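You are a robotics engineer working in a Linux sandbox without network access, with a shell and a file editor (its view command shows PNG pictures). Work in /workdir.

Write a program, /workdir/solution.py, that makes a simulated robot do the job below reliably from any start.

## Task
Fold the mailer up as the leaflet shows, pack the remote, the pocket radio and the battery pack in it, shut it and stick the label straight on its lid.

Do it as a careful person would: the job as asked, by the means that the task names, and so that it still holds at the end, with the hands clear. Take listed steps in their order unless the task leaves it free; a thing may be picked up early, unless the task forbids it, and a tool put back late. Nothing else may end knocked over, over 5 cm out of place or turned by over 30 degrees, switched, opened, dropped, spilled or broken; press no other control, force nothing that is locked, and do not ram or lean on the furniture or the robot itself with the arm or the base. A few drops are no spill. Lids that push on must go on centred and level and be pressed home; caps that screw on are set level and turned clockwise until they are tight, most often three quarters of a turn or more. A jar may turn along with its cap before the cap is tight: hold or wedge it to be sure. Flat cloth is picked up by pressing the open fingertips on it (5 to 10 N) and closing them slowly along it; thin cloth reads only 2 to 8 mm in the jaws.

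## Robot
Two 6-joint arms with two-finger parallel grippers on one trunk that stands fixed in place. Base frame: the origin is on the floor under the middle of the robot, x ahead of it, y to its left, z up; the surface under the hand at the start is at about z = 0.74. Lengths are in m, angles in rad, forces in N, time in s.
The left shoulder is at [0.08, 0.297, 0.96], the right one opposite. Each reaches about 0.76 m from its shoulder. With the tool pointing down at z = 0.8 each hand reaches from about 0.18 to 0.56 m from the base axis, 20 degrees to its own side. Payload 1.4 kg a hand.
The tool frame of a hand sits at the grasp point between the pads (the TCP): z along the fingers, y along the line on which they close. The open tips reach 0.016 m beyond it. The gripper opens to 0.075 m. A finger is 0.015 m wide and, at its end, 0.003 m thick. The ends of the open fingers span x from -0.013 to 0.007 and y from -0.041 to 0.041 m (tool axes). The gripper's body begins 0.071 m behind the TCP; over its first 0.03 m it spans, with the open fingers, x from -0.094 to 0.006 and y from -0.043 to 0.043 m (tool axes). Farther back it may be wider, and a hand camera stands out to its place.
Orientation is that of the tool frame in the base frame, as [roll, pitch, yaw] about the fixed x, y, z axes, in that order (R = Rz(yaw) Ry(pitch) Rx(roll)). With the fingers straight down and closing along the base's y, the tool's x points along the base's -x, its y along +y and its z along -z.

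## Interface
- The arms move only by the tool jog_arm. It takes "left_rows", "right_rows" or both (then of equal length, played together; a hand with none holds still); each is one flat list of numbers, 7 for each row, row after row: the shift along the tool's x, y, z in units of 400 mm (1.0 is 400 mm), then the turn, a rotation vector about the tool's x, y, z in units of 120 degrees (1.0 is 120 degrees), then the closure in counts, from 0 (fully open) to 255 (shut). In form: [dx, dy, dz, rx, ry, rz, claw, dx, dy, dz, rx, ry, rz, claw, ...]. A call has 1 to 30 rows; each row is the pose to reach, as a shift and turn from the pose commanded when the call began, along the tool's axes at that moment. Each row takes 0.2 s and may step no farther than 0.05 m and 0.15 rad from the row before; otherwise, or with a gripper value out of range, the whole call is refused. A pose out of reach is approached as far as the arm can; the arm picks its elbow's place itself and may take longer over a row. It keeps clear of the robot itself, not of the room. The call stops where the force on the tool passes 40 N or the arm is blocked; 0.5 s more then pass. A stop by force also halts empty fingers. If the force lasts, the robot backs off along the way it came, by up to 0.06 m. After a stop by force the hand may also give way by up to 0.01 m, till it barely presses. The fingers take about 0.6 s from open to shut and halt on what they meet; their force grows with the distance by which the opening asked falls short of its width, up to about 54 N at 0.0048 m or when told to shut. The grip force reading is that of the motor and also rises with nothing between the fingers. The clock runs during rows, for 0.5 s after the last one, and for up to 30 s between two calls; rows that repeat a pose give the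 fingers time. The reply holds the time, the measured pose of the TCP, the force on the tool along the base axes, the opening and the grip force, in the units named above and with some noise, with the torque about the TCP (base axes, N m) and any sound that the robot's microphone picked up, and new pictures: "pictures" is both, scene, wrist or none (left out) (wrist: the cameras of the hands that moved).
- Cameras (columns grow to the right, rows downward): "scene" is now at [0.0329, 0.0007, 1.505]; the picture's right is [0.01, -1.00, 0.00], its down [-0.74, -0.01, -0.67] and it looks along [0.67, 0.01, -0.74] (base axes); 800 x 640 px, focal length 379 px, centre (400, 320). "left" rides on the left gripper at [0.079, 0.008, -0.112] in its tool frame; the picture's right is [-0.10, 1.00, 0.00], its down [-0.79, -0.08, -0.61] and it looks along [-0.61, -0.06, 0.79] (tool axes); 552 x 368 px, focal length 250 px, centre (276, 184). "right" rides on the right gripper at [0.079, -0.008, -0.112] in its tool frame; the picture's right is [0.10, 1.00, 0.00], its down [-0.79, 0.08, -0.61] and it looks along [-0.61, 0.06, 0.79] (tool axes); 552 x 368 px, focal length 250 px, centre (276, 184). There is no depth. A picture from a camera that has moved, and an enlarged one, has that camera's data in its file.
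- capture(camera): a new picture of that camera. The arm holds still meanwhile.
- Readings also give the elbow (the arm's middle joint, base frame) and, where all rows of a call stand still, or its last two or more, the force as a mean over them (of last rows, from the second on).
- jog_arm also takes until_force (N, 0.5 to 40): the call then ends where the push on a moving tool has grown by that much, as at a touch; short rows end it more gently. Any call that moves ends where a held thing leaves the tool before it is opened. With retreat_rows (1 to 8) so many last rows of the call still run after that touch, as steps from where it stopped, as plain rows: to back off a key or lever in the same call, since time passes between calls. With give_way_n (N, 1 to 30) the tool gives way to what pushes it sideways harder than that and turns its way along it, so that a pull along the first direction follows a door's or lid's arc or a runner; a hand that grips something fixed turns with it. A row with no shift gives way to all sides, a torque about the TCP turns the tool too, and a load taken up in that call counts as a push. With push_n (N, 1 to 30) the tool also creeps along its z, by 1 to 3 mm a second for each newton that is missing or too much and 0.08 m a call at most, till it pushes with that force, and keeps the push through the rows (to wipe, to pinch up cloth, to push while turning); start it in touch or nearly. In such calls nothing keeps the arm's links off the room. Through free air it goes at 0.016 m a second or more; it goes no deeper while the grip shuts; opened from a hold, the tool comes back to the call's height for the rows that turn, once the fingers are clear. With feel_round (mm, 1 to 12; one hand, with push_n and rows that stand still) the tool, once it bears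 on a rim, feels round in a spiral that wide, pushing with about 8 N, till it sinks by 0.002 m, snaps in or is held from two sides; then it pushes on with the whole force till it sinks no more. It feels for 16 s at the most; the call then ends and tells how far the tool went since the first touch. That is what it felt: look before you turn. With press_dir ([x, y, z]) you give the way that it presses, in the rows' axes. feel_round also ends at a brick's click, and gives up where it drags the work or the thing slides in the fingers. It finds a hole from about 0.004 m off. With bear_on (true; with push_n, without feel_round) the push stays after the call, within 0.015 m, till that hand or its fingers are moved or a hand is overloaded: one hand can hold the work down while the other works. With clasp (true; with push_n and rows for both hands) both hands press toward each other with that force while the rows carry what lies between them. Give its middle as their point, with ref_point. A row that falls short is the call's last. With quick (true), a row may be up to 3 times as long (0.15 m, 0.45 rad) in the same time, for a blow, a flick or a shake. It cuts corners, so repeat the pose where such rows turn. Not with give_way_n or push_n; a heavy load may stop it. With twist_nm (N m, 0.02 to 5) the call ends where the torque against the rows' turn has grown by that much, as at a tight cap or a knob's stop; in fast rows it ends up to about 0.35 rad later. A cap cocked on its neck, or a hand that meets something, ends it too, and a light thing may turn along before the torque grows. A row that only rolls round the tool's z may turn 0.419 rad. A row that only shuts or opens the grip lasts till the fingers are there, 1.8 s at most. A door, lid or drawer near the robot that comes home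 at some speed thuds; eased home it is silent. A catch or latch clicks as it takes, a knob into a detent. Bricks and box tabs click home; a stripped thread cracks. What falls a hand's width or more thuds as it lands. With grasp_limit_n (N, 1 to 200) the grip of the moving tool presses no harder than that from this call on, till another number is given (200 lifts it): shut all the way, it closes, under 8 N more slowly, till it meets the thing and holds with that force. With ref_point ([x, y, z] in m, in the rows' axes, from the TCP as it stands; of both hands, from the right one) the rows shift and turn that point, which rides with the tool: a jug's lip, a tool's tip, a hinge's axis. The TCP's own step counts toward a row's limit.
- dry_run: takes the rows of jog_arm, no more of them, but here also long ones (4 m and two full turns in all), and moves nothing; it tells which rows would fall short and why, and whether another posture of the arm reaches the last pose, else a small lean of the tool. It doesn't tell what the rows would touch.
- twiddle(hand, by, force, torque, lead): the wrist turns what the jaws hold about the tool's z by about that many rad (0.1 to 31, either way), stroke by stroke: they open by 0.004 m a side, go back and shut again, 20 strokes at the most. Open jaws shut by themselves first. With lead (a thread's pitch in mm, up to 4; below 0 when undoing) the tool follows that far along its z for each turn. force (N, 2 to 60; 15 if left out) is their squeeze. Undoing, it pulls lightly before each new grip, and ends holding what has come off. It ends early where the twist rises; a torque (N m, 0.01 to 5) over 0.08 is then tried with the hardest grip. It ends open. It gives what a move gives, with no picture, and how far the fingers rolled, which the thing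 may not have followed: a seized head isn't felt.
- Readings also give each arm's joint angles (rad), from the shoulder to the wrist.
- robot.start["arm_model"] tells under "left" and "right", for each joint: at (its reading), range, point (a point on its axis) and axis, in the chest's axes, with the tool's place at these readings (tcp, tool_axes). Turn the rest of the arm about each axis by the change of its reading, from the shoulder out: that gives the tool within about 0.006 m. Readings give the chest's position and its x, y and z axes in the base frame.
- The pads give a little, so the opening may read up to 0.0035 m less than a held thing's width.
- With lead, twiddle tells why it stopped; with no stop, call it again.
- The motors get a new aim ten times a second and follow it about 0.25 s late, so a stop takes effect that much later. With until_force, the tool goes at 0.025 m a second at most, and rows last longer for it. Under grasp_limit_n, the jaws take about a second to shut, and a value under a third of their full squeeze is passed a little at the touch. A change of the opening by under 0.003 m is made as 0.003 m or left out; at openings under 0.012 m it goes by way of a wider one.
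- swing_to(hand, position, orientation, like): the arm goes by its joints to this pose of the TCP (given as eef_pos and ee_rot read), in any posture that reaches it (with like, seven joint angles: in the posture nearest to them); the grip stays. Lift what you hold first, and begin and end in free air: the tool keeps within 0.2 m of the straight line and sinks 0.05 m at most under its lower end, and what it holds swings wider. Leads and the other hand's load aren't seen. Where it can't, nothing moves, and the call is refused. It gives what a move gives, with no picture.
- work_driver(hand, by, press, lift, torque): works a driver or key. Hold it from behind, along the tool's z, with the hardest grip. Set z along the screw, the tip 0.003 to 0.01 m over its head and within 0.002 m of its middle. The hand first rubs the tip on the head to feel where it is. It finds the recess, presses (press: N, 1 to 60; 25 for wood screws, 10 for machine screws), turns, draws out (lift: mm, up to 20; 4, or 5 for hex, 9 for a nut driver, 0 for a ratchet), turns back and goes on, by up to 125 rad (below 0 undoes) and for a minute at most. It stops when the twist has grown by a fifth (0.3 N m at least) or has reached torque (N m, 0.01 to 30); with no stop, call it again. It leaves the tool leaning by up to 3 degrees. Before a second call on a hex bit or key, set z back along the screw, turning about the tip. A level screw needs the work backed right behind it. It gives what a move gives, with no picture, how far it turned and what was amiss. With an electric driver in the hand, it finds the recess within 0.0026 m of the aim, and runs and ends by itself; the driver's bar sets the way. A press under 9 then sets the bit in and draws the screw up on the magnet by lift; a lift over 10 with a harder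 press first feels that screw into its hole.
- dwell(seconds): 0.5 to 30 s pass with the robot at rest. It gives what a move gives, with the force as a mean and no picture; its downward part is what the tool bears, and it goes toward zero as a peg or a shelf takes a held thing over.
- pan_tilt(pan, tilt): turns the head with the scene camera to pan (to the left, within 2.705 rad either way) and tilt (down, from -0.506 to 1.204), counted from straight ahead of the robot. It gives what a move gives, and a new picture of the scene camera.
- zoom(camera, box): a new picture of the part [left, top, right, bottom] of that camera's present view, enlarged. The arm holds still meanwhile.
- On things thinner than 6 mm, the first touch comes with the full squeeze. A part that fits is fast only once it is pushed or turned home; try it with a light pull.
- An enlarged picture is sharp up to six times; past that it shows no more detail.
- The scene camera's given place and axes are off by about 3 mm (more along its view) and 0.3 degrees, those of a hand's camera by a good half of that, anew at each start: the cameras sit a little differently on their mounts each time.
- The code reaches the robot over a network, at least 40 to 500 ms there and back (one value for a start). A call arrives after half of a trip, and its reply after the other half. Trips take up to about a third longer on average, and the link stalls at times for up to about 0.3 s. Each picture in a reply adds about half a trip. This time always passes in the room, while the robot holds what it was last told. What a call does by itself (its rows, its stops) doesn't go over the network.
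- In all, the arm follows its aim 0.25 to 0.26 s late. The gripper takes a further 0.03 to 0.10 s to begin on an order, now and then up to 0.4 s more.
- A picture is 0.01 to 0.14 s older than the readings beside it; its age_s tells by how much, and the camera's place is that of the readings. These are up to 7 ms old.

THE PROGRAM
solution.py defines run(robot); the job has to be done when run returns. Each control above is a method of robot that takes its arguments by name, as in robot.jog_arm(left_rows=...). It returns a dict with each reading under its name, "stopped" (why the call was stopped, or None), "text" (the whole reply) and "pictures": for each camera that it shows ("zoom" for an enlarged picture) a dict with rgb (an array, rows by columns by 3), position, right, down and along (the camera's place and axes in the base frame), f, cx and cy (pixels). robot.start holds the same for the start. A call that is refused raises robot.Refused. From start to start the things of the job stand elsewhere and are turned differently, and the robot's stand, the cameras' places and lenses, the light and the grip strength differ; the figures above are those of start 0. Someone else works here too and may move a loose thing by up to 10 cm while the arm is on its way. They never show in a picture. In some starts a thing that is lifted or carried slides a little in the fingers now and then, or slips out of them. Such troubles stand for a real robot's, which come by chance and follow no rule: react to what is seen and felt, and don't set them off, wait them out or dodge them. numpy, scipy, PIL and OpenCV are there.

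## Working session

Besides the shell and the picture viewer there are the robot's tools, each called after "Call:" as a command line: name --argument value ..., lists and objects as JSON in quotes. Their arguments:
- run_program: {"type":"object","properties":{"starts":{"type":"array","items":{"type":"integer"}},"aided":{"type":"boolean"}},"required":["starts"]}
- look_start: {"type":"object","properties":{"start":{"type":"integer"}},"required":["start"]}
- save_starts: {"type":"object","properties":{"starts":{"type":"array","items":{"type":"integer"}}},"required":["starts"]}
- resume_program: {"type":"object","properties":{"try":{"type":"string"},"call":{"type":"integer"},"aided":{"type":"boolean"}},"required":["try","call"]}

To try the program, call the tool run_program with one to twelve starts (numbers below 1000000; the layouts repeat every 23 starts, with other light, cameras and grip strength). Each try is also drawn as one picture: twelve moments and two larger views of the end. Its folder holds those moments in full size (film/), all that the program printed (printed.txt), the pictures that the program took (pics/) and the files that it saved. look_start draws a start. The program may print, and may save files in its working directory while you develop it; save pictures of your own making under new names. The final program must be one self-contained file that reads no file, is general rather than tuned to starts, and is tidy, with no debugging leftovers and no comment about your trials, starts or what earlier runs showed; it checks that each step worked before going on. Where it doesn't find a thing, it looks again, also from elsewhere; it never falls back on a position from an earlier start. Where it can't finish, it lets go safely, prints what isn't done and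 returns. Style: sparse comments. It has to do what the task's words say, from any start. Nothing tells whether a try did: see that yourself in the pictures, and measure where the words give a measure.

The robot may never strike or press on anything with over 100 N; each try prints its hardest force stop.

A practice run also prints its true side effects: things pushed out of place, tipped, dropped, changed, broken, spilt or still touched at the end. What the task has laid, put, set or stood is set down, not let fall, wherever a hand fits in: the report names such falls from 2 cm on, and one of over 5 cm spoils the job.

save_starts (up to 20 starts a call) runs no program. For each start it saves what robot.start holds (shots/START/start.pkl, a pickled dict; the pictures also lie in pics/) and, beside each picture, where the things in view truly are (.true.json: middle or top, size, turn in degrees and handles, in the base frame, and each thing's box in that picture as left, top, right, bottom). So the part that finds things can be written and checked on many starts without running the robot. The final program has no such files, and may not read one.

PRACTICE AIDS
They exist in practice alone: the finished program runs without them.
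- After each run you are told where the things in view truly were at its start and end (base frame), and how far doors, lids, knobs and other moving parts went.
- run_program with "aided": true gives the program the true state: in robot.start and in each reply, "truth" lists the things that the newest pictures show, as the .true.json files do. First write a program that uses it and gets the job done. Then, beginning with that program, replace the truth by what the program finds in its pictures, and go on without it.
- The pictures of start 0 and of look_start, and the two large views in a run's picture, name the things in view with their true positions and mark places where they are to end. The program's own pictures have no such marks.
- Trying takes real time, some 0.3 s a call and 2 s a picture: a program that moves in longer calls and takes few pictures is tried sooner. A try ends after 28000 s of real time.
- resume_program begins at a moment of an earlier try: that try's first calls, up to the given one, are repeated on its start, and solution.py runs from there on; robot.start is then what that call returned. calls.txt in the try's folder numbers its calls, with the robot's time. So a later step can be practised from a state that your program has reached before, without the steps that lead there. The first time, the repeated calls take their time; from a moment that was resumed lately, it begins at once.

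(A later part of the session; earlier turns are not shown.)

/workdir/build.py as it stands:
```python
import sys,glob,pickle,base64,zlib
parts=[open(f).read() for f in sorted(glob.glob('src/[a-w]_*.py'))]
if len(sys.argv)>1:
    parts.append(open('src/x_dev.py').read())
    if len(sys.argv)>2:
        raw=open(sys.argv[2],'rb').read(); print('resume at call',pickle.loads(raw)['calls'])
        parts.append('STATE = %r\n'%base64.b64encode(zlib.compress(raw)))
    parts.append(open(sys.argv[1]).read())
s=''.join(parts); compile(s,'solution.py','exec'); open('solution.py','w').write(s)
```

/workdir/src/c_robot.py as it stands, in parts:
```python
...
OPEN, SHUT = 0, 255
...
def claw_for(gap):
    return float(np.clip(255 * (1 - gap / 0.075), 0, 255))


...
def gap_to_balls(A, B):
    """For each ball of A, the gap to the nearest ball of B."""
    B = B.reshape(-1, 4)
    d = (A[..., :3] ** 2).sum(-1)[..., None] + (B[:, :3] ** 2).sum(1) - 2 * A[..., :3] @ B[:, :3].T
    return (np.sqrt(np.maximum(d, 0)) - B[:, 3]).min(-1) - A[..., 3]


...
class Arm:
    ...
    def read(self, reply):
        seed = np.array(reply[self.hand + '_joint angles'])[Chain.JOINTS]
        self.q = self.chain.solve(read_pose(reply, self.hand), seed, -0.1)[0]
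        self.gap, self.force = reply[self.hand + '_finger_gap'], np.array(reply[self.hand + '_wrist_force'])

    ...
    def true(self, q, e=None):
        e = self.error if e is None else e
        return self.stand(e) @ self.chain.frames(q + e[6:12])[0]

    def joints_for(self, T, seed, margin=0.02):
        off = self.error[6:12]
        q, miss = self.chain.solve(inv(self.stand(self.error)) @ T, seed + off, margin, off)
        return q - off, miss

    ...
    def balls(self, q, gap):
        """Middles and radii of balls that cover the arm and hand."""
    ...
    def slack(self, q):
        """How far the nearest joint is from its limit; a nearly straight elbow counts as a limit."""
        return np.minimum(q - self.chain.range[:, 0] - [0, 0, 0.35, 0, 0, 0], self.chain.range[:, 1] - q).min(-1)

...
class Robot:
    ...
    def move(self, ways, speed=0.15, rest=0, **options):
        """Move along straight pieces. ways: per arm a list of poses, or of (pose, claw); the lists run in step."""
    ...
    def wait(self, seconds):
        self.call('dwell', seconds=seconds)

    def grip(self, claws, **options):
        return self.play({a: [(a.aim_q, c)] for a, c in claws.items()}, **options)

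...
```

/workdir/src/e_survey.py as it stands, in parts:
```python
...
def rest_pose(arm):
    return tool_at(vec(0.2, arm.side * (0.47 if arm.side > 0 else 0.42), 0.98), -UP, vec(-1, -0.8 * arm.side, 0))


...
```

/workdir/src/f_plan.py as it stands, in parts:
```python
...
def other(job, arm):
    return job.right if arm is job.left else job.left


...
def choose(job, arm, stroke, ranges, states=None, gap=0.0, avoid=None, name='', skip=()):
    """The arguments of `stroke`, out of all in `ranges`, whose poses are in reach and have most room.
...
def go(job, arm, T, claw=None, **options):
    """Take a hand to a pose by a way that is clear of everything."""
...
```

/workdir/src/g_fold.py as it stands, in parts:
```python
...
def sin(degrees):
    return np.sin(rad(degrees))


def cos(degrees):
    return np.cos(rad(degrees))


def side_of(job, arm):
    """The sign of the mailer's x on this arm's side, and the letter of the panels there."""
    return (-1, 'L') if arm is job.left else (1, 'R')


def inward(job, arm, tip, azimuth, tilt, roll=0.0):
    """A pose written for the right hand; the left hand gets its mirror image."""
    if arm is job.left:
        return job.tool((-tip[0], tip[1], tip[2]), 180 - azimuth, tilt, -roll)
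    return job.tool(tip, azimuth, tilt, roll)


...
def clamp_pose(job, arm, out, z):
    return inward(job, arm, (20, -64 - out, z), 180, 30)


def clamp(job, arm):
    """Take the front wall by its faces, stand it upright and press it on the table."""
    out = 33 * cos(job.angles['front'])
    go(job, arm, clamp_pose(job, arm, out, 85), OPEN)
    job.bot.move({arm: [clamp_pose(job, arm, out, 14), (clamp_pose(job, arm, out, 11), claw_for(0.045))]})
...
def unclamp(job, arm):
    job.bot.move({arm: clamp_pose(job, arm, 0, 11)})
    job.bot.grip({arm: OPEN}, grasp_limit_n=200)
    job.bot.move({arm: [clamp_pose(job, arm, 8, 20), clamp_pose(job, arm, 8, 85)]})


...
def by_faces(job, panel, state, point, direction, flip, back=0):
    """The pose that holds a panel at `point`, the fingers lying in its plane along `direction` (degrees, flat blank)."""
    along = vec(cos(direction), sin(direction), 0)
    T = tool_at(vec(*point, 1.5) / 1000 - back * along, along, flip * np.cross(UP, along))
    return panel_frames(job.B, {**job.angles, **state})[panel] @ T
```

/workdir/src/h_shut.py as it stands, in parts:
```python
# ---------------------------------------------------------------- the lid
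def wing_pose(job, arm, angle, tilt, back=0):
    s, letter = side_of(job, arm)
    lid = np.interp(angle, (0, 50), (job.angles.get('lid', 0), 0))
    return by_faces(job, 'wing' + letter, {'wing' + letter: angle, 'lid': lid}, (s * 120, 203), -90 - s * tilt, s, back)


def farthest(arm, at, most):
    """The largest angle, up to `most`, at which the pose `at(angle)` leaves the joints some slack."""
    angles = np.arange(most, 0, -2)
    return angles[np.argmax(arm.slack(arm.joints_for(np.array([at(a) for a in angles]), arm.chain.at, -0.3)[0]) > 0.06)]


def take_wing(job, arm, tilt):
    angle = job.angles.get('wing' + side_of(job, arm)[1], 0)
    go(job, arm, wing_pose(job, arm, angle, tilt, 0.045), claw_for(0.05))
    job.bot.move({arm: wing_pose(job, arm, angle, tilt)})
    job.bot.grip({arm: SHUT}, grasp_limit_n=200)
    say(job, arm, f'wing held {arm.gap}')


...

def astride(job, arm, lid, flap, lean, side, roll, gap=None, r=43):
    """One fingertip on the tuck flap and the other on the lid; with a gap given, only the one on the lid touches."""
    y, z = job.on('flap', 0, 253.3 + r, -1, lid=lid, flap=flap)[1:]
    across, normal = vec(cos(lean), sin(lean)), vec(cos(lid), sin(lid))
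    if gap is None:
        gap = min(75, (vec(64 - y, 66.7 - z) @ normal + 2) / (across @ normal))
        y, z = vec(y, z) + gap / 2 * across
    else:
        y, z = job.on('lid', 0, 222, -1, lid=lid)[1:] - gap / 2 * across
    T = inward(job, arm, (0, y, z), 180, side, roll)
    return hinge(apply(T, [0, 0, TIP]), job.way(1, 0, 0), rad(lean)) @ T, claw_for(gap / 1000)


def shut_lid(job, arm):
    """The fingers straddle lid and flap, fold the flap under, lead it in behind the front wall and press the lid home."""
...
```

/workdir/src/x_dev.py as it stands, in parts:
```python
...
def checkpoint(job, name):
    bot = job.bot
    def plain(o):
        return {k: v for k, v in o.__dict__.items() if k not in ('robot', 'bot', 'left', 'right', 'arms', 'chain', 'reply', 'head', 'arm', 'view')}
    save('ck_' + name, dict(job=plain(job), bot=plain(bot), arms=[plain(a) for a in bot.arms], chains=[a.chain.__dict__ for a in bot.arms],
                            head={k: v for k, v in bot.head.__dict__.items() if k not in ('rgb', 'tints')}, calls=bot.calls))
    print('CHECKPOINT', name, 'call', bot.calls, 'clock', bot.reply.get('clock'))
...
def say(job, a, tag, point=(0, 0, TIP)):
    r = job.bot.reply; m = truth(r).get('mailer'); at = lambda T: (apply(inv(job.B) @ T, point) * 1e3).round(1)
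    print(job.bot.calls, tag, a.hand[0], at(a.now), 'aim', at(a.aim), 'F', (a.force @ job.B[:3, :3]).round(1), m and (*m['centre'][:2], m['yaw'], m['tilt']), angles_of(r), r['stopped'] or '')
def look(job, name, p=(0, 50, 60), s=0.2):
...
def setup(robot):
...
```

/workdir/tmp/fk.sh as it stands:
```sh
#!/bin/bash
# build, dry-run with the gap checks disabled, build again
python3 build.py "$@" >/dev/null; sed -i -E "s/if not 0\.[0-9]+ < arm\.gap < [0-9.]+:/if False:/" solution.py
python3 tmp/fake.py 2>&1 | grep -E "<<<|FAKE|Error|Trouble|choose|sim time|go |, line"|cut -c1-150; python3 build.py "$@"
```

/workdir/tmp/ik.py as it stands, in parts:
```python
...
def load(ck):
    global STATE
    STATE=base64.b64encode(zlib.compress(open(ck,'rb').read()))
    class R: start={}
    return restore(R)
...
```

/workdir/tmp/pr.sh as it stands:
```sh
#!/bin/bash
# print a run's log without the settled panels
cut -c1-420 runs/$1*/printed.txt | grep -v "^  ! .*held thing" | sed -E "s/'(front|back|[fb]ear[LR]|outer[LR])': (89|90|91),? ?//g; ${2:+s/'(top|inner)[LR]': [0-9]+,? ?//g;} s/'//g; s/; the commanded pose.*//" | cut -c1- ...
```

```bash
cd /workdir && python3 - <<'E'
s=open('src/h_shut.py').read()
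a=s.index("def take_wing"); b=s.index("def astride")
s=s[:a]+'''def take_wing(job, arm):
    angle = job.angles.get('wing' + side_of(job, arm)[1], 0)
    go(job, arm, wing_pose(job, arm, angle, 0.045), claw_for(0.05))
    job.bot.move({arm: wing_pose(job, arm, angle)})
    job.bot.grip({arm: SHUT}, grasp_limit_n=200)
    say(job, arm, f'wing held {arm.gap}')


def leave_wing(job, arm):
    job.bot.grip({arm: claw_for(0.025)})
    job.bot.move({arm: wing_pose(job, arm, job.angles['wing' + side_of(job, arm)[1]], 0.05)})


def crease_flap(job, arm):
    bot, holder = job.bot, other(job, arm)

    def flap(angle, *option):
        return by_faces(job, 'flap', {'flap': angle}, (30, 282), *option)
    option, _ = choose(job, arm, lambda *o: [flap(0, *o, 0.04)] + [flap(a, *o) for a in (0, 40, 72)], ((-135, -120, -150), (1, -1)),
                       [{'flap': a} for a in (0, 0, 40, 72)], 0.003, holder.balls(holder.q, 0), 'the tuck flap', ['flap'])
    last = farthest(arm, lambda a: flap(a, *option), 100)
    go(job, arm, flap(0, *option, 0.04), claw_for(0.05))
    bot.move({arm: flap(0, *option)})
    bot.grip({arm: SHUT}, grasp_limit_n=200)
    say(job, arm, f'flap held {arm.gap}')
    bot.move({arm: [flap(a, *option) for a in np.linspace(0, last, 10)[1:]]}, speed=0.12)
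    bot.wait(4)
    bot.move({arm: [flap(a, *option) for a in (62, 46)]})
    bot.grip({arm: claw_for(0.025)})
    bot.move({arm: flap(46, *option, 0.05)})
    job.angles['flap'] = 44


def turn_wings(job, *goals):
    names = dict(zip(job.bot.arms, ('wingL', 'wingR')))
    job.bot.move({arm: [wing_pose(job, arm, a) for a in np.linspace(job.angles.get(names[arm], 0), goal, 7)[1:]] for arm, goal in zip(names, goals)}, speed=0.12)
    job.angles.update(zip(names.values(), goals))
    say(job, job.right, f'wings {goals}')


def pinch_wing(job, arm):
    """With one finger behind the lid, the hand pushes its wing over and squeezes it, so that it stays turned in."""
    bot, holder = job.bot, other(job, arm)

    def pinch(angle, tilt, roll, out=0, gap=None):
        gap = gap or (40 * sin(angle) + 8) / 1000
        return inward(job, arm, (92 + 40 * cos(angle) + out, 69 - 500 * gap, 140), 180, tilt, roll), claw_for(gap)
    option, _ = choose(job, arm, lambda *o: [pinch(65, *o, 22)[0], pinch(160, *o)[0]], ((55, 62, 48, 40), (0, 180)), [{}, {}], 0.03, holder.balls(holder.q, 0),
                       'a wing', ['wingL', 'wingR'])
    go(job, arm, *pinch(65, *option, 22))
    for part in ((65, 90), (110, 130), (145, 158)):
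        bot.move({arm: [pinch(a, *option) for a in part]}, speed=0.08, rest=2)
        say(job, arm, f'pinch {part[-1]} {arm.gap}')
    bot.wait(5)
    bot.move({arm: [pinch(145, *option, 0, 0.04), pinch(125, *option, 0, 0.075)]}, speed=0.05, rest=2)
    bot.move({arm: pinch(65, *option, 22, 0.075)}, speed=0.12)
    job.angles['wing' + side_of(job, arm)[1]] = 90


def crease_lid(job):
    """One hand steadies the lid by a wing while the other folds."""
    bot, left, right = job.bot, job.left, job.right
    take_wing(job, left)
    crease_flap(job, right)
    take_wing(job, right)
    most = [farthest(arm, lambda a: wing_pose(job, arm, a), 130) for arm in bot.arms]
    turn_wings(job, most[0], 30)
    bot.wait(4)
    turn_wings(job, 62, 62)
    turn_wings(job, 56, most[1])
    bot.wait(4)
    turn_wings(job, 76, 76)
    checkpoint(job, 'twisted')
    leave_wing(job, right)
    pinch_wing(job, right)
    take_wing(job, right)
    turn_wings(job, 80, 90)
    leave_wing(job, left)
    pinch_wing(job, left)
    leave_wing(job, right)
    job.look(lid=0)


'''+s[b:]
s=s.replace("def wing_pose(job, arm, angle, tilt, back=0):","def wing_pose(job, arm, angle, back=0):").replace("-90 - s * tilt, s, back)","-90 - s * 70, s, back)")
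open('src/h_shut.py','w').write(s)
E
cat > tmp/e34.py <<'E'
def run(robot):
    setup(robot)
    crease_lid(job); checkpoint(job,'wings')
    if min(job.angles['wingL'],job.angles['wingR'])<80: return
    go(job,L,rest_pose(L)); go(job,R,rest_pose(R)); job.look(); checkpoint(job,'open')
    shut_lid(job,R); bot.wait(10); job.look(); checkpoint(job,'shut')
E
tmp/fk.sh tmp/e34.py runs/044_start5/ck_mid.pkl
```

```text
  choose the tuck flap right [-135, 1] room 44 slack 0.39
   call 265 rows 12 zbody L 86 R 85  jmargin L 0.43 R 0.27 clear [-10.  74.] <<<<<<
   call 267 rows 12 zbody L 85 R 86  jmargin L 0.43 R 0.27 clear [-2. 74.] <<<<<<
  choose a wing right [55, 180] room 12 slack 0.19
  choose a wing left [55, 180] room 12 slack 0.22
  choose the lid right [30, 0] room 15 slack 0.30
sim time 174.70000000000002
resume at call 247
```

Call:
resume_program --try "044_start5" --call 247 --aided true

```text
start 5: the program ran to its end; ended at 684 s after 48 calls; force stops 0; side effects: none; picture: runs/046_start5/film.png
truly, at the start (base frame, m): mailer middle [0.365, -0.052, 0.741], turned -82.0 degrees; remote middle [0.586, 0.256, 0.748], turned 99.0 degrees; mailer inside top [0.369, -0.051, 0.743], turned -82.0 degrees; pocket radio middle [0.322, 0.414, 0.749], turned 83.0 degrees; battery pack middle [0.488, 0.218, 0.748], turned -44.0 degrees; label middle [0.594, -0.294, 0.815], turned -107.0 degrees; mailer front wall middle [0.27, -0.065, 0.741], turned to 0.0 degrees (shut 90.0, open 0.0); mailer right front ear middle [0.289, -0.192, 0.741], turned to -0.0 degrees (shut 90.0, open 0.0); mailer right outer wall middle [0.384, -0.186, 0.741], turned to 0.0 degrees (shut 90.0, open 0.0); mailer back wall middle [0.461, -0.038, 0.741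], turned to -0.0 degrees (shut 90.0, open 0.0); mailer right wall top middle [0.389, -0.222, 0.741], turned to 0.0 degrees (shut 90.0, open 0.0); mailer left front ear middle [0.253, 0.062, 0.741], turned to -0.0 degrees (shut 90.0, open 0.0); mailer left outer wall middle [0.346, 0.083, 0.741], turned to 0.0 degrees (shut 90.0, open 0.0); mailer right back ear middle [0.477, -0.166, 0.741], turned to 0.0 degrees (shut 90.0, open 0.0); mailer right inner wall middle [0.394, -0.257, 0.741], turned to 0.0 degrees (shut 90.0, open 0.0); mailer left wall top middle [0.341, 0.119, 0.741], turned to 0.0 degrees (shut 90.0, open 0.0)
truly, at the end (base frame, m): mailer middle [0.382, 0.003, 0.741], turned -98.0 degrees; remote middle [0.586, 0.256, 0.748], turned 99.0 degrees; mailer inside top [0.386, 0.002, 0.743], turned -98.0 degrees; pocket radio middle [0.322, 0.414, 0.749], turned 83.0 degrees; battery pack middle [0.489, 0.219, 0.748], turned -43.0 degrees; label middle [0.594, -0.294, 0.815], turned -107.0 degrees; mailer right lid wing middle [0.407, -0.101, 0.87], turned to 73.4 degrees (shut 90.0, open 0.0); mailer left lid wing middle [0.432, 0.089, 0.87], turned to 87.9 degrees (shut 90.0, open 0.0); mailer right wall top middle [0.368, -0.097, 0.807], turned to 81.8 degrees (shut 90.0, open 0.0); mailer left wall top middle [0.395, 0.102, 0.807], turned to 86.4 degrees (shut 90.0, open 0.0); mailer tuck flap middle [0.422, -0.003, 0.952], turned to 44.1 degrees (shut 90.0, open 0.0); mailer left outer wall middle [0.396, 0.105, 0.774], turned to 89.6 degrees (shut 90.0, open 0.0); mailer left inner wall middle [0.395, 0.098, 0.775], turned to 93.0 degrees (shut 90.0, open 0.0); mailer lid middle [0.444, -0.006, 0.869], turned to 0.5 degrees (shut 90.0, open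 0.0); mailer right inner wall middle [0.369, -0.093, 0.775], turned to 97.5 degrees (shut 90.0, open 0.0); mailer right outer wall middle [0.368, -0.1, 0.774], turned to 89.6 degrees (shut 90.0, open 0.0)
truly, parts that move: mailer front wall turns from 90 (shut) to 0 (open) degrees: 0 at the start, 0 to 90.2 on the way, 90.1 at the end; mailer right front ear turns from 90 (shut) to 0 (open) degrees: -0 at the start, -0 to -0 on the way, -0 at the end; mailer right outer wall turns from 90 (shut) to 0 (open) degrees: 0 at the start, 0 to 89.6 on the way, 89.6 at the end; mailer back wall turns from 90 (shut) to 0 (open) degrees: -0 at the start, -0 to 90.8 on the way, 90.3 at the end; mailer right wall top turns from 90 (shut) to 0 (open) degrees: 0 at the start, 0 to 81.8 on the way, 81.8 at the end; mailer left front ear turns from 90 (shut) to 0 (open) degrees: -0 at the start, -0 to -0 on the way, -0 at the end; mailer left outer wall turns from 90 (shut) to 0 (open) degrees: 0 at the start, 0 to 89.6 on the way, 89.6 at the end; mailer right back ear turns from 90 (shut) to 0 (open) degrees: 0 at the start, 0 to 0 on the way, 0 at the end
 0) {'wingR': 128, 'wingL': 58, 'topL': 86, 'topR': 82, 'flap': 33, 'outerL': 90, 'innerL': 93, 'innerR': 98, 'outerR': 90} 
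267 wings (76, 76) r [100.8  35.4 140.5] aim [ 99.   35.4 140.2] F [-2.   2.1  1.5] (0.39, -0.001, -90.0, 0) {'wingR': 75, 'wingL': 76, 'topR': 82, 'topL': 86, 'innerR': 98, 'outerR': 90, 'innerL': 93, 'outerL': 90, 'flap': 35} 
CHECKPOINT twisted call 267 clock 617.1
  choose a wing right [55, 180] room 12 slack 0.19
272 pinch 90 0.0481 r [ 93.4  43.9 138.9] aim [ 92.  45. 140.] F [ 0.5  1.9 -1.4] (0.373, 0.014, -101.0, 0) {'wingL': 87, 'wingR': 77, 'topL': 86, 'innerL': 93, 'outerL': 90, 'topR': 82, 'flap': 35, 'innerR': 98, 'outerR': 90} 
273 pinch 130 0.0392 r [ 67.2  48.  140.5] aim [ 66.3  49.7 140. ] F [-0.2 -2.5  0.3] (0.371, 0.02, -104.0, 0) {'wingL': 90, 'wingR': 73, 'topL': 86, 'innerL': 93, 'flap': 35, 'outerL': 90, 'topR': 82, 'back': 90, 'innerR': 98} 
274 pinch 158 0.023 r [ 56.   55.6 141.1] aim [ 54.9  57.5 140. ] F [ 1.3 -2.4  0.7] (0.371, 0.02, -104.0, 0) {'wingL': 90, 'wingR': 73, 'topL': 86, 'flap': 35, 'innerL': 93, 'outerL': 90, 'topR': 82, 'back': 90, 'innerR': 98} 
281 wing held 0.0019 r [ 91.6  36.  140. ] aim [ 92.3  34.6 140.2] F [-0.3 -0.8 -0.4] (0.38, 0.01, -97.0, 0) {'wingR': 80, 'wingL': 84, 'topL': 86, 'topR': 82, 'innerL': 93, 'outerL': 90, 'flap': 44, 'innerR': 98, 'outerR': 90} 
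282 wings (80, 90) r [ 92.5  36.4 140.2] aim [ 92.3  34.6 140.2] F [-0.1 -1.6  0.2] (0.38, 0.01, -97.0, 0) {'wingR': 81, 'wingL': 87, 'topL': 86, 'topR': 82, 'innerL': 93, 'outerL': 90, 'flap': 44, 'innerR': 98, 'outerR': 90} 
  choose a wing left [55, 180] room 12 slack 0.22
287 pinch 90 0.0481 l [-93.6  44.1 138.3] aim [-92.  45. 140.] F [-1.6  1.2 -0.9] (0.379, 0.009, -96.0, 0) {'wingR': 81, 'wingL': 102, 'topR': 82, 'topL': 86, 'flap': 44, 'innerR': 98, 'outerR': 90, 'innerL': 93, 'outerL': 90} 
288 pinch 130 0.0392 l [-70.7  51.3 138.1] aim [-66.3  49.7 140. ] F [-1.8 -1.2  0.4] (0.384, 0.005, -99.0, 0) {'wingR': 80, 'wingL': 127, 'topR': 82, 'topL': 86, 'flap': 44, 'innerR': 98, 'outerR': 90, 'innerL': 93, 'outerL': 90} 
289 pinch 158 0.0227 l [-61.   60.2 137.4] aim [-54.9  57.5 140. ] F [-2.2 -2.3  0.3] (0.386, -0.002, -98.0, 0) {'wingR': 82, 'wingL': 149, 'topR': 82, 'topL': 86, 'flap': 44, 'innerR': 98, 'outerR': 90, 'innerL': 93, 'outerL': 90} 
295 LOOK 0 lid {'wingR': 73, 'wingL': 88, 'topR': 82, 'topL': 86, 'flap': 44, 'outerL': 90, 'innerL': 93, 'innerR': 98, 'outerR': 90}
CHECKPOINT wings call 295 clock None
```

```bash
cd /workdir && python3 - <<'E'
s=open('src/h_shut.py').read()
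a=s.index("def wing_pose"); b=s.index("def astride")
s=s[:a]+'''def twist(job, arm, panel, point, directions, most):
    """Take a panel by its faces and turn it about its crease, as far as the wrist allows."""
    bot, holder = job.bot, other(job, arm)
    first, lid = job.angles.get(panel, 0), job.angles.get('lid', 0)

    def held(angle, direction, flip, back=0):
        return by_faces(job, panel, {panel: angle, 'lid': np.interp(angle, (first, first + 40), (lid, 0))}, point, direction, flip, back)
    arc = np.linspace(first, most - 28, 4)
    option, _ = choose(job, arm, lambda *o: [held(first, *o, 0.045)] + [held(a, *o) for a in arc], (directions, (1, -1)),
                       [{panel: a} for a in (first, *arc)], 0.003, holder.balls(holder.q, 0), 'a fold of the lid', [panel])
    angles = np.arange(most, first, -2)
    last = angles[np.argmax(arm.slack(arm.joints_for(np.array([held(a, *option) for a in angles]), arm.chain.at, -0.3)[0]) > 0.06)]
    go(job, arm, held(first, *option, 0.045), claw_for(0.05))
    bot.move({arm: held(first, *option)})
    bot.grip({arm: SHUT}, grasp_limit_n=200)
    say(job, arm, f'{panel} held {arm.gap}')
    bot.move({arm: [held(a, *option) for a in np.linspace(first, last, 10)[1:]]}, speed=0.12)
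    say(job, arm, f'{panel} {last}')
    bot.wait(4)
    job.angles.update({panel: 0.57 * last, 'lid': 0})
    bot.move({arm: [held(a, *option) for a in np.linspace(last, 0.58 * last, 5)[1:]]})
    bot.grip({arm: claw_for(0.025)})
    bot.move({arm: held(0.58 * last, *option, 0.05)})


def pinch_wing(job, arm):
    """With one finger behind the lid, the hand pushes its wing over and squeezes it, so that it stays turned in."""
    bot, holder = job.bot, other(job, arm)
    wing = 'wing' + side_of(job, arm)[1]

    def pinch(angle, tilt, roll, out=0, gap=None):
        gap = gap or (40 * sin(angle) + 8) / 1000
        return inward(job, arm, (92 + 40 * cos(angle) + out, 70 - 500 * gap, 140), 180, tilt, roll), claw_for(gap)
    option, _ = choose(job, arm, lambda *o: [pinch(65, *o, 22)[0], pinch(160, *o)[0]], ((55, 62, 48, 40), (0, 180)), [{}, {}], 0.03, holder.balls(holder.q, 0),
                       'a wing', [wing])
    go(job, arm, *pinch(65, *option, 22))
    for part in ((65, 90), (110, 130), (145, 160)):
        bot.move({arm: [pinch(a, *option) for a in part]}, speed=0.08, rest=2)
        say(job, arm, f'pinch {part[-1]} {arm.gap}')
    bot.wait(5)
    bot.move({arm: [pinch(145, *option, 0, 0.04), pinch(125, *option, 0, 0.075)]}, speed=0.05, rest=2)
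    bot.move({arm: pinch(65, *option, 22, 0.075)}, speed=0.12)
    job.look(**{wing: 90})


def fold_wing(job, arm):
    s, letter = side_of(job, arm)
    twist(job, arm, 'wing' + letter, (s * 120, 203), [-90 - s * tilt for tilt in (70, 62, 55)], 130)
    pinch_wing(job, arm)


'''+s[b:]
open('src/h_shut.py','w').write(s)
E
cat > tmp/e34.py <<'E'
def run(robot):
    setup(robot)
    clamp(job,R); fold_wing(job,L); unclamp(job,R); go(job,R,rest_pose(R)); job.look()
    clamp(job,L); twist(job,R,'flap',(30,282),(-135,-120,-150),100); fold_wing(job,R); unclamp(job,L)
    go(job,L,rest_pose(L)); go(job,R,rest_pose(R)); job.look(); checkpoint(job,'open')
    if min(job.angles['wingL'],job.angles['wingR'])<80: return
    shut_lid(job,R); bot.wait(10); job.look(); checkpoint(job,'shut')
E
tmp/fk.sh tmp/e34.py runs/044_start5/ck_mid.pkl
```

```text
  choose a fold of the lid left [-28, -1] room 21 slack 0.40
   call 255 rows 27 zbody L 105 R -7  jmargin L 0.45 R 0.90 clear [-10.  70.] <<<<<<
  choose a wing left [55, 180] room 10 slack 0.22
  choose a fold of the lid right [-135, 1] room 32 slack 0.41
  choose a fold of the lid right [-160, 1] room 10 slack 0.35
   call 290 rows 27 zbody L -8 R 85  jmargin L 0.97 R 0.27 clear [-33.  74.] <<<<<<
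   call 292 rows 12 zbody L -8 R 86  jmargin L 0.97 R 0.27 clear [-27.  74.] <<<<<<
  choose a wing right [55, 180] room 10 slack 0.19
  choose the lid right [30, 0] room 15 slack 0.31
sim time 204.50000000000003
resume at call 247
```

```bash
cd /workdir && python3 - <<'E'
s=open('src/h_shut.py').read()
s=s.replace("""    last = angles[np.argmax(arm.slack(arm.joints_for(np.array([held(a, *option) for a in angles]), arm.chain.at, -0.3)[0]) > 0.06)]
""","""    q = arm.joints_for(np.array([held(a, *option) for a in angles]), arm.chain.at, -0.3)[0]
    last = angles[np.argmax((arm.slack(q) > 0.06) & (gap_to_balls(arm.balls(q, 0), holder.balls(holder.q, 0)).min(1) > 0))]
""")
s=s.replace("""    option, _ = choose(job, arm, lambda *o: [pinch(65, *o, 22)[0], pinch(160, *o)[0]]""","""    first = job.angles[wing] - 8
    option, _ = choose(job, arm, lambda *o: [pinch(first, *o, 22)[0], pinch(160, *o)[0]]""")
s=s.replace("""    go(job, arm, *pinch(65, *option, 22))
    for part in ((65, 90), (110, 130), (145, 160)):""","""    go(job, arm, *pinch(first, *option, 22))
    for part in ((first, 75, 90), (110, 130), (145, 160)):""")
open('src/h_shut.py','w').write(s)
E
tmp/fk.sh tmp/e34.py runs/044_start5/ck_mid.pkl;  python3 tmp/fake.py | grep -E "wing[LR] [0-9]|flap [0-9]" | cut -c1-60
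```

```text
  choose a fold of the lid left [-28, -1] room 21 slack 0.40
   call 255 rows 27 zbody L 105 R -7  jmargin L 0.45 R 0.90 clear [-0. 70.] <<<<<<
  choose a wing left [55, 180] room 10 slack 0.22
  choose a fold of the lid right [-135, 1] room 32 slack 0.41
  choose a fold of the lid right [-160, 1] room 10 slack 0.35
   call 290 rows 18 zbody L -8 R 85  jmargin L 0.97 R 0.34 clear [ 1. 74.] <<<<<<
  choose a wing right [55, 180] room 10 slack 0.19
  choose the lid right [30, 0] room 15 slack 0.31
sim time 202.50000000000003
resume at call 247Traceback (most recent call last):
  File "/workdir/tmp/fake.py", line 52, in <module>
    try: G['run'](f)
         ~~~~~~~~^^^
  File "<string>", line 1599, in run
  File "<string>", line 1018, in clamp
Trouble: the front wall is not in the fingers
```

```bash
cd /workdir && python3 - <<'E'
s=open('src/g_fold.py').read()
s=s.replace("""    return inward(job, arm, (20, -64 - out, z), 180, 30)


def clamp(job, arm):
    \"\"\"Take the front wall by its faces, stand it upright and press it on the table.\"\"\"
    out = 33 * cos(job.angles['front'])
""","""    return inward(job, arm, (20, -64 - out, z), 180, arm.slant)


def clamp(job, arm, slant=30):
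    \"\"\"Take the front wall by its faces, stand it upright and press it on the table.\"\"\"
    out, arm.slant = 33 * cos(job.angles['front']), slant
""")
open('src/g_fold.py','w').write(s)
s=open('src/h_shut.py').read()
s=s.replace("arc = np.linspace(first, most - 28, 4)","arc = np.linspace(first, 0.88 * most - 10, 4)")
open('src/h_shut.py','w').write(s)
E
sed -i 's/clamp(job,R);/clamp(job,R,42);/; s/ clamp(job,L);/ clamp(job,L,42);/' tmp/e34.py; sed -i 's/unclamp(job,R,42)/unclamp(job,R)/' tmp/e34.py; cat tmp/e34.py
sed -i 's/grep -E "<<<|/grep -E "${SHOW:-NOTHING}|<<<|/' tmp/fk.sh; SHOW="wing[LR] [0-9]|flap [0-9]" tmp/fk.sh tmp/e34.py runs/044_start5/ck_mid.pkl
```

```text
def run(robot):
    setup(robot)
    clamp(job,R,42); fold_wing(job,L); unclamp(job,R); go(job,R,rest_pose(R)); job.look()
    clamp(job,L,42); twist(job,R,'flap',(30,282),(-135,-120,-150),100); fold_wing(job,R); unclamp(job,L)
    go(job,L,rest_pose(L)); go(job,R,rest_pose(R)); job.look(); checkpoint(job,'open')
    if min(job.angles['wingL'],job.angles['wingR'])<80: return
    shut_lid(job,R); bot.wait(10); job.look(); checkpoint(job,'shut')
  choose a fold of the lid left [-28, -1] room 30 slack 0.40
255 wingL 130.0 l [-73.3  41.2 139.5] aim [-74.5  41.1 140.2] F [0. 0. 0.] None {} 
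  choose a wing left [55, 180] room 10 slack 0.22
  choose a fold of the lid right [-135, 1] room 40 slack 0.24
282 flap 82.0 r [ 30.6  31.8 191. ] aim [ 30.   33.2 194.4] F [0. 0. 0.] None {} 
  choose a fold of the lid right [-160, 1] room 8 slack 0.35
290 wingR 126.0 r [ 74.7  40.  139.6] aim [ 76.   39.9 140.2] F [0. 0. 0.] None {} 
  choose a wing right [55, 180] room 10 slack 0.19
  choose the lid right [30, 0] room 15 slack 0.31
sim time 205.3
resume at call 247
```

Call:
resume_program --try "044_start5" --call 247 --aided true

```text
start 5: the program ran to its end; ended at 764 s after 84 calls; force stops 0; side effects: none; picture: runs/047_start5/film.png
truly, at the start (base frame, m): mailer middle [0.365, -0.052, 0.741], turned -82.0 degrees; remote middle [0.586, 0.256, 0.748], turned 99.0 degrees; mailer inside top [0.369, -0.051, 0.743], turned -82.0 degrees; pocket radio middle [0.322, 0.414, 0.749], turned 83.0 degrees; battery pack middle [0.488, 0.218, 0.748], turned -44.0 degrees; label middle [0.594, -0.294, 0.815], turned -107.0 degrees; mailer front wall middle [0.27, -0.065, 0.741], turned to 0.0 degrees (shut 90.0, open 0.0); mailer right front ear middle [0.289, -0.192, 0.741], turned to -0.0 degrees (shut 90.0, open 0.0); mailer right outer wall middle [0.384, -0.186, 0.741], turned to 0.0 degrees (shut 90.0, open 0.0); mailer back wall middle [0.461, -0.038, 0.741], turned to -0.0 degrees (shut 90.0, open 0.0); mailer right wall top middle [0.389, -0.222, 0.741], turned to 0.0 degrees (shut 90.0, open 0.0); mailer left front ear middle [0.253, 0.062, 0.741], turned to -0.0 degrees (shut 90.0, open 0.0); mailer left outer wall middle [0.346, 0.083, 0.741], turned to 0.0 degrees (shut 90.0, open 0.0); mailer right back ear middle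 [0.477, -0.166, 0.741], turned to 0.0 degrees (shut 90.0, open 0.0); mailer right inner wall middle [0.394, -0.257, 0.741], turned to 0.0 degrees (shut 90.0, open 0.0); mailer left wall top middle [0.341, 0.119, 0.741], turned to 0.0 degrees (shut 90.0, open 0.0)
truly, at the end (base frame, m): remote middle [0.586, 0.256, 0.748], turned 99.0 degrees; pocket radio middle [0.322, 0.414, 0.749], turned 83.0 degrees; battery pack middle [0.489, 0.219, 0.748], turned -43.0 degrees; label middle [0.594, -0.294, 0.815], turned -107.0 degrees; mailer front wall middle [0.35, -0.005, 0.774], turned to 89.4 degrees (shut 90.0, open 0.0); mailer tuck flap middle [0.354, -0.005, 0.773], turned to 88.1 degrees (shut 90.0, open 0.0); mailer lid middle [0.416, -0.006, 0.804], turned to 91.5 degrees (shut 90.0, open 0.0); mailer right wall top middle [0.413, -0.106, 0.807], turned to 82.6 degrees (shut 90.0, open 0.0); mailer left wall top middle [0.416, 0.094, 0.807], turned to 86.0 degrees (shut 90.0, open 0.0); mailer left lid wing middle [0.417, 0.086, 0.78], turned to 89.1 degrees (shut 90.0, open 0.0); mailer left inner wall middle [0.416, 0.09, 0.775], turned to 93.3 degrees (shut 90.0, open 0.0); mailer right outer wall middle [0.413, -0.11, 0.774], turned to 89.6 degrees (shut 90.0, open 0.0); mailer left outer wall middle [0.416, 0.097, 0.774], turned to 89.6 degrees (shut 90.0, open 0.0); mailer back wall middle [0.478, -0.007, 0.774], turned to 90.6 degrees (shut 90.0, open 0.0); label feeder middle [0.619, -0.301, 0.777], turned -107.0 degrees
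truly, parts that move: mailer front wall turns from 90 (shut) to 0 (open) degrees: 0 at the start, 0 to 91.2 on the way, 89.4 at the end; mailer right front ear turns from 90 (shut) to 0 (open) degrees: -0 at the start, -0 to -0 on the way, -0 at the end; mailer right outer wall turns from 90 (shut) to 0 (open) degrees: 0 at the start, 0 to 89.6 on the way, 89.6 at the end; mailer back wall turns from 90 (shut) to 0 (open) degrees: -0 at the start, -0 to 91.2 on the way, 90.6 at the end; mailer right wall top turns from 90 (shut) to 0 (open) degrees: 0 at the start, 0 to 82.6 on the way, 82.6 at the end; mailer left front ear turns from 90 (shut) to 0 (open) degrees: -0 at the start, -0 to 89.6 on the way, 89.6 at the end; mailer left outer wall turns from 90 (shut) to 0 (open) degrees: 0 at the start, 0 to 89.6 on the way, 89.6 at the end; mailer right back ear turns from 90 (shut) to 0 (open) degrees: 0 at the start, 0 to 0 on the way, 0 at the end
: 89, 'topR': 82, 'wingL': 88, 'innerR': 97, 'topL': 86, 'back': 91, 'outerR': 90} 
319 tuck 50 116 0.0451 r [  8.2 -33.6 101.7] aim [ 27.3 -46.2  76.5] F [-1.3  0.4  8.8] (0.409, -0.006, -92.0, 0) {'flap': 103, 'lid': 62, 'front': 89, 'wingR': 91, 'topR': 82, 'wingL': 88, 'innerR': 97, 'topL': 86, 'outerR': 90, 'back': 91} 
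320 tuck 62 116 0.0491 r [  1.3 -25.5  97. ] aim [ 28.8 -48.5  57.5] F [ 2.2 -1.5 13.3] (0.421, 0.0, -91.0, 0) {'flap': 102, 'lid': 62, 'front': 91, 'wingR': 91, 'topR': 82, 'wingL': 88, 'innerR': 97, 'topL': 86, 'outerR': 90, 'back': 91} 
321 tuck 70 114 0.0497 r [ 14.  -33.2  60.5] aim [ 29.4 -48.3  45. ] F [-2.2  1.3  0.4] (0.423, -0.011, -90.0, 0) {'flap': 93, 'front': 90, 'lid': 86, 'wingR': 91, 'topR': 83, 'innerR': 97, 'outerR': 90, 'wingL': 89, 'topL': 86, 'innerL': 93} 
322 LOOK 4 in {'flap': 93, 'front': 90, 'lid': 86, 'wingR': 91, 'topR': 83, 'innerR': 97, 'outerR': 90, 'fearL': 90, 'wingL': 89, 'topL': 86}
CHECKPOINT in call 322 clock None
323 shut 72 0.0599 r [ 11.  -62.4  63.2] aim [ 12.6 -62.2  64. ] F [ 0.9  0.1 -2. ] (0.409, -0.011, -91.0, 0) {'flap': 93, 'front': 89, 'lid': 86, 'wingR': 91, 'topR': 83, 'innerR': 97, 'fearL': 90, 'wingL': 89, 'outerR': 90, 'topL': 86} 
324 shut 80 0.0721 r [ 10.6 -67.8  56.4] aim [ 16.  -75.2  48.8] F [ 0.9 -0.8  4.1] (0.409, -0.011, -91.0, 0) {'flap': 91, 'front': 89, 'lid': 89, 'wingR': 91, 'fearL': 90, 'topR': 83, 'innerR': 97, 'wingL': 89, 'outerR': 90, 'topL': 86} 
325 shut 88 0.0718 r [  7.4 -66.1  53.4] aim [ 19.2 -80.8  36.8] F [ 3.  -4.   8.4] (0.412, -0.009, -91.0, 0) {'front': 89, 'flap': 88, 'lid': 92, 'fearL': 90, 'wingR': 91, 'topR': 83, 'innerR': 97, 'wingL': 89, 'outerR': 90, 'topL': 86} 
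326 shut 91 0.0721 r [  5.8 -65.9  52.1] aim [ 32.9 -94.   18.2] F [ 2.1 -2.5 12.3] (0.413, -0.007, -91.0, 0) {'front': 89, 'flap': 88, 'lid': 92, 'fearL': 90, 'wingR': 91, 'topR': 83, 'innerR': 97, 'wingL': 89, 'outerR': 90, 'topL': 86} 
327 waited r [  5.7 -65.8  52.1] aim [ 32.9 -94.   18.2] F [ 2.7 -3.6 15.6] (0.413, -0.007, -91.0, 0) {'front': 89, 'flap': 88, 'lid': 92, 'fearL': 90, 'wingR': 91, 'topR': 83, 'innerR': 97, 'wingL': 89, 'outerR': 90, 'topL': 86} 
329 LOOK 5 lid flap {'front': 89, 'flap': 88, 'lid': 92, 'topR': 83, 'topL': 86, 'wingR': 91, 'wingL': 89, 'innerR': 97, 'innerL': 93, 'outerR': 90}
331 LOOK 6  {'front': 89, 'flap': 88, 'lid': 92, 'topR': 83, 'topL': 86, 'wingR': 91, 'wingL': 89, 'innerR': 97, 'innerL': 93, 'outerR': 90}
CHECKPOINT shut call 331 clock None
```

```bash
cd /workdir && sed -i 's/| cut -c1-230/| sed -E "s\/[fb]ear[LR]: [0-9]+,? ?\/\/g" | cut -c1-230/' tmp/pr.sh; tmp/pr.sh 047 1
```

```text
250 clamped 0.0022 r [ 17.7 -65.4  11.6] aim [ 20. -64.  10.] F [0.9 0.8 5.6] (0.391, 0.0, -91.0, 0) {} 
  choose a fold of the lid left [-28, -1] room 26 slack 0.40
254 wingL held 0.0019 l [-120.4   61.6  139.2] aim [-120.    60.6  140.5] F [ 0.4  2.7 -0.3] (0.392, 0.0, -91.0, 1) {lid: 2} 
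255 wingL 116.0 l [-78.2  37.  139.5] aim [-80.2  37.4 140.2] F [-4.  -1.1 -0.5] (0.392, 0.001, -91.0, 1) {wingL: 116, } 
  choose a wing left [55, 180] room 10 slack 0.22
262 pinch 90 0.0467 l [-93.4  44.9 138.5] aim [-92.  46. 140.] F [-1.5  1.4 -1.4] (0.392, 0.001, -91.0, 0) {wingL: 94, } 
263 pinch 130 0.0386 l [-69.6  51.4 137.4] aim [-66.3  50.7 140. ] F [-2.2 -2.5  0.9] (0.393, 0.0, -92.0, 0) {wingL: 126, } 
264 pinch 160 0.0216 l [-64.1  62.7 137.7] aim [-54.4  59.2 140. ] F [-4.3 -3.   1.5] (0.394, 0.0, -92.0, 0) {wingL: 148, } 
268 LOOK 0 wingL {wingL: 87, lid: 3}
273 LOOK 1  {wingL: 87, lid: 2, }
277 clamped 0.0022 l [-19.4 -64.   11. ] aim [-20. -64.  10.] F [1.2 2.2 2.2] (0.396, 0.0, -92.0, 0) {wingL: 87} 
  choose a fold of the lid right [-135, 1] room 39 slack 0.27
281 flap held 0.0019 r [ 30.5  56.7 217. ] aim [ 30.   57.7 219.4] F [0.2 1.9 1. ] (0.396, 0.0, -92.0, 0) {flap: -2, lid: 3, } 
  ! 282 jog_arm [the left forearm leant on something, up to 9 N]
282 flap 82.0 r [ 34.3  41.4 204.2] aim [ 30.   34.9 194.7] F [-1.   3.3  5.1] (0.397, -0.002, -93.0, 4) {flap: 85, lid: -4, back: 88, } 
  ! 283 dwell [the left forearm leant on something, up to 7 N]
  ! 284 jog_arm [the left forearm leant on something, up to 6 N]
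  choose a fold of the lid right [-160, 1] room 8 slack 0.35
289 wingR held 0.0019 r [120.   62.5 138.7] aim [120.   62.9 140.5] F [ 0.5  3.2 -0.1] (0.399, -0.002, -93.0, 2) {} 
290 wingR 118.0 r [ 83.3  41.  139.5] aim [ 79.3  39.1 140.4] F [ 5.7  0.9 -0.9] (0.399, -0.002, -93.0, 2) {wingR: 118, flap: 43, } 
  choose a wing right [55, 180] room 9 slack 0.14
297 pinch 90 0.0467 r [ 93.   44.7 137.9] aim [ 92.  46. 140.] F [ 2.   2.7 -0.7] (0.4, -0.002, -92.0, 3) {wingR: 99, flap: 43} 
298 pinch 130 0.0386 r [ 68.4  49.6 137.1] aim [ 66.3  50.7 140. ] F [ 1.9 -2.4  1.3] (0.4, -0.002, -92.0, 2) {wingR: 131, lid: -2, flap: 43, } 
299 pinch 160 0.0216 r [ 57.9  59.4 136.8] aim [ 54.4  59.2 140. ] F [ 2.8 -2.5  0.8] (0.401, -0.001, -92.0, 1) {wingR: 155, lid: -2, flap: 43, } 
303 LOOK 2 wingR {wingR: 91, }
310 LOOK 3  {wingR: 91, }
CHECKPOINT open call 310 clock None
  choose the lid right [30, 0] room 16 slack 0.28
312 tuck 0 60 0.0378 r [  3.6  43.9 206.3] aim [  6.2  42.6 197.8] F [-3.2  4.3  4.9] (0.404, -0.002, -92.0, 0) {flap: 63, lid: 6, wingR: 91, wingL: 87, } 
313 tuck 0 75 0.0408 r [  4.1  34.7 190.9] aim [ 11.6  35.7 175.6] F [ 2.2 -3.   3.8] (0.404, -0.002, -92.0, 0) {flap: 82, lid: 10, wingR: 91, wingL: 87, } 
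314 tuck 0 90 0.044 r [  5.2  24.  174.5] aim [ 15.7  30.9 156.8] F [-1.3 -2.   5.9] (0.404, -0.002, -92.0, 0) {flap: 98, lid: 17, wingR: 91, wingL: 87, } 
315 tuck 0 105 0.044 r [  5.4  19.9 161.8] aim [ 16.3  30.5 145.5] F [-4.4  4.8  6.9] (0.404, -0.002, -92.0, 0) {flap: 114, lid: 22, wingR: 91, wingL: 87, } 
316 tuck 5 116 0.0413 r [  6.6   4.8 147.2] aim [ 17.2  15.9 133.9] F [-1.6  0.2  4.7] (0.406, -0.003, -92.0, 0) {flap: 115, lid: 29, wingR: 91, wingL: 87, } 
317 tuck 20 116 0.0416 r [  5.4 -12.1 133.8] aim [ 20.8 -20.7 117.7] F [-3.1  2.   5.7] (0.406, -0.003, -92.0, 0) {flap: 114, lid: 40, wingR: 91, wingL: 87, } 
318 tuck 35 116 0.0418 r [  6.6 -25.9 115.3] aim [ 24.6 -36.7  98.8] F [-2.4  2.2  3.6] (0.406, -0.003, -92.0, 0) {flap: 112, lid: 53, wingR: 91, wingL: 88, } 
319 tuck 50 116 0.0451 r [  8.2 -33.6 101.7] aim [ 27.3 -46.2  76.5] F [-1.3  0.4  8.8] (0.409, -0.006, -92.0, 0) {flap: 103, lid: 62, wingR: 91, wingL: 88, } 
320 tuck 62 116 0.0491 r [  1.3 -25.5  97. ] aim [ 28.8 -48.5  57.5] F [ 2.2 -1.5 13.3] (0.421, 0.0, -91.0, 0) {flap: 102, lid: 62, wingR: 91, wingL: 88, } 
321 tuck 70 114 0.0497 r [ 14.  -33.2  60.5] aim [ 29.4 -48.3  45. ] F [-2.2  1.3  0.4] (0.423, -0.011, -90.0, 0) {flap: 93, lid: 86, wingR: 91, wingL: 89, } 
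322 LOOK 4 in {flap: 93, lid: 86, wingR: 91, wingL: 89, }
CHECKPOINT in call 322 clock None
323 shut 72 0.0599 r [ 11.  -62.4  63.2] aim [ 12.6 -62.2  64. ] F [ 0.9  0.1 -2. ] (0.409, -0.011, -91.0, 0) {flap: 93, lid: 86, wingR: 91, wingL: 89, } 
324 shut 80 0.0721 r [ 10.6 -67.8  56.4] aim [ 16.  -75.2  48.8] F [ 0.9 -0.8  4.1] (0.409, -0.011, -91.0, 0) {flap: 91, lid: 89, wingR: 91, wingL: 89, } 
325 shut 88 0.0718 r [  7.4 -66.1  53.4] aim [ 19.2 -80.8  36.8] F [ 3.  -4.   8.4] (0.412, -0.009, -91.0, 0) {flap: 88, lid: 92, wingR: 91, wingL: 89, } 
326 shut 91 0.0721 r [  5.8 -65.9  52.1] aim [ 32.9 -94.   18.2] F [ 2.1 -2.5 12.3] (0.413, -0.007, -91.0, 0) {flap: 88, lid: 92, wingR: 91, wingL: 89, } 
327 waited r [  5.7 -65.8  52.1] aim [ 32.9 -94.   18.2] F [ 2.7 -3.6 15.6] (0.413, -0.007, -91.0, 0) {flap: 88, lid: 92, wingR: 91, wingL: 89, } 
329 LOOK 5 lid flap {flap: 88, lid: 92, wingR: 91, wingL: 89, }
331 LOOK 6  {flap: 88, lid: 92, wingR: 91, wingL: 89, }
CHECKPOINT shut call 331 clock None
```

```bash
cd /workdir
ls shots/5 shots/5/pics runs/047_start5 runs/047_start5/film; python3 - <<'E'
import json,glob
for f in glob.glob('/workdir/shots/5/pics/*scene*.true.json')+glob.glob('/workdir/start0/pics/*scene*.true.json'):
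    d=json.load(open(f))
    for t in d['things']:
        if 'mailer' not in t['name'] or 'label' in t['name']: print(t)
    print({k:v for k,v in d.items() if k!='things'})
E
python3 - <<'E'
import pickle
d=pickle.load(open('/workdir/runs/047_start5/snap6.pkl','rb'))
for t in d['truth']: print(t)
E
```

```text
runs/047_start5:
calls.txt
ck_in.pkl
ck_open.pkl
ck_shut.pkl
film
film.png
log.pkl
pics
printed.txt
sheet.png
snap0.pkl
snap1.pkl
snap2.pkl
snap3.pkl
snap4.pkl
snap5.pkl
snap6.pkl
solution.py

runs/047_start5/film:
00_557s.png
01_587s.png
02_587s.png
03_623s.png
04_623s.png
05_658s.png
06_658s.png
07_693s.png
08_693s.png
09_730s.png
10_730s.png
11_764s.png

shots/5:
pics
start.pkl

shots/5/pics:
000_left.json
000_left.png
000_left.true.json
000_right.json
000_right.png
000_right.true.json
000_scene.json
000_scene.png
000_scene.true.json
{'name': 'remote', 'centre': [0.586, 0.256, 0.748], 'size': [0.135, 0.04, 0.016], 'yaw': 99.0, 'tilt': 0, 'foot_top_z': [0.74, 0.755], 'box': [309, 260, 357, 275]}
{'name': 'pocket radio', 'centre': [0.322, 0.414, 0.749], 'size': [0.092, 0.054, 0.018], 'yaw': 83.0, 'tilt': 0, 'foot_top_z': [0.74, 0.758], 'box': [227, 332, 272, 360]}
{'name': 'battery pack', 'centre': [0.488, 0.218, 0.748], 'size': [0.048, 0.046, 0.016], 'yaw': -44.0, 'tilt': 0, 'foot_top_z': [0.74, 0.756], 'box': [328, 285, 352, 308]}
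{'name': 'label', 'centre': [0.594, -0.294, 0.815], 'size': [0.076, 0.114, 0.0], 'yaw': -107.0, 'tilt': 0, 'foot_top_z': [0.814, 0.816], 'box': [518, 251, 552, 286]}
{'time_s': 0.0}
{'name': 'mailer', 'centre': [0.415, -0.006, 0.741], 'size': [0.206, 0.128, 0.003], 'yaw': -91.0, 'tilt': 0, 'foot_top_z': [0.74, 0.743]}
{'name': 'remote', 'centre': [0.586, 0.256, 0.748], 'size': [0.135, 0.04, 0.016], 'yaw': 99.0, 'tilt': 0, 'foot_top_z': [0.74, 0.755]}
{'name': 'mailer inside', 'top': [0.419, -0.006, 0.743], 'size': [0.162, 0.101], 'yaw': -91.0}
{'name': 'pocket radio', 'centre': [0.322, 0.414, 0.749], 'size': [0.092, 0.054, 0.018], 'yaw': 83.0, 'tilt': 0, 'foot_top_z': [0.74, 0.758]}
{'name': 'battery pack', 'centre': [0.489, 0.219, 0.748], 'size': [0.048, 0.046, 0.016], 'yaw': -43.0, 'tilt': 0, 'foot_top_z': [0.74, 0.756]}
{'name': 'label', 'centre': [0.594, -0.294, 0.815], 'size': [0.076, 0.114, 0.0], 'yaw': -107.0, 'tilt': 0, 'foot_top_z': [0.814, 0.816]}
{'name': 'mailer front wall', 'centre': [0.35, -0.005, 0.774], 'moves': 'turns', 'axis': [0.02, 1.0, 0.0], 'pivot': [0.351, -0.005, 0.741], 'now': 89.4, 'shut_open': [90.0, 0.0]}
{'name': 'mailer tuck flap', 'centre': [0.354, -0.005, 0.773], 'handles': [[0.354, -0.005, 0.752]], 'moves': 'turns', 'axis': [-0.02, -1.0, 0.0], 'pivot': [0.353, -0.005, 0.802], 'now': 88.1, 'shut_open': [90.0, 0.0]}
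{'name': 'mailer lid', 'centre': [0.416, -0.006, 0.804], 'moves': 'turns', 'axis': [-0.02, -1.0, 0.0], 'pivot': [0.478, -0.007, 0.806], 'now': 91.5, 'shut_open': [90.0, 0.0]}
{'name': 'mailer right wall top', 'centre': [0.413, -0.106, 0.807], 'moves': 'turns', 'axis': [-1.0, 0.02, 0.0], 'pivot': [0.413, -0.11, 0.806], 'now': 82.6, 'shut_open': [90.0, 0.0]}
{'name': 'mailer left wall top', 'centre': [0.416, 0.094, 0.807], 'moves': 'turns', 'axis': [1.0, -0.02, 0.0], 'pivot': [0.416, 0.097, 0.806], 'now': 86.0, 'shut_open': [90.0, 0.0]}
{'name': 'mailer right lid wing', 'centre': [0.414, -0.098, 0.78], 'handles': [[0.401, -0.098, 0.756]], 'moves': 'turns', 'axis': [1.0, -0.02, 0.04], 'pivot': [0.416, -0.098, 0.804], 'now': 90.6, 'shut_open': [90.0, 0.0]}
{'name': 'mailer left lid wing', 'centre': [0.417, 0.086, 0.78], 'handles': [[0.404, 0.087, 0.756]], 'moves': 'turns', 'axis': [-1.0, 0.02, -0.04], 'pivot': [0.419, 0.086, 0.804], 'now': 89.1, 'shut_open': [90.0, 0.0]}
{'name': 'mailer right inner wall', 'centre': [0.413, -0.103, 0.775], 'handles': [[0.413, -0.102, 0.751]], 'moves': 'turns', 'axis': [-1.0, 0.02, 0.0], 'pivot': [0.413, -0.103, 0.807], 'now': 96.7, 'shut_open': [90.0, 0.0]}
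{'name': 'mailer left inner wall', 'centre': [0.416, 0.09, 0.775], 'handles': [[0.416, 0.09, 0.751]], 'moves': 'turns', 'axis': [1.0, -0.02, 0.0], 'pivot': [0.416, 0.091, 0.807], 'now': 93.3, 'shut_open': [90.0, 0.0]}
{'name': 'mailer right outer wall', 'centre': [0.413, -0.11, 0.774], 'moves': 'turns', 'axis': [-1.0, 0.02, 0.0], 'pivot': [0.413, -0.11, 0.741], 'now': 89.6, 'shut_open': [90.0, 0.0]}
```

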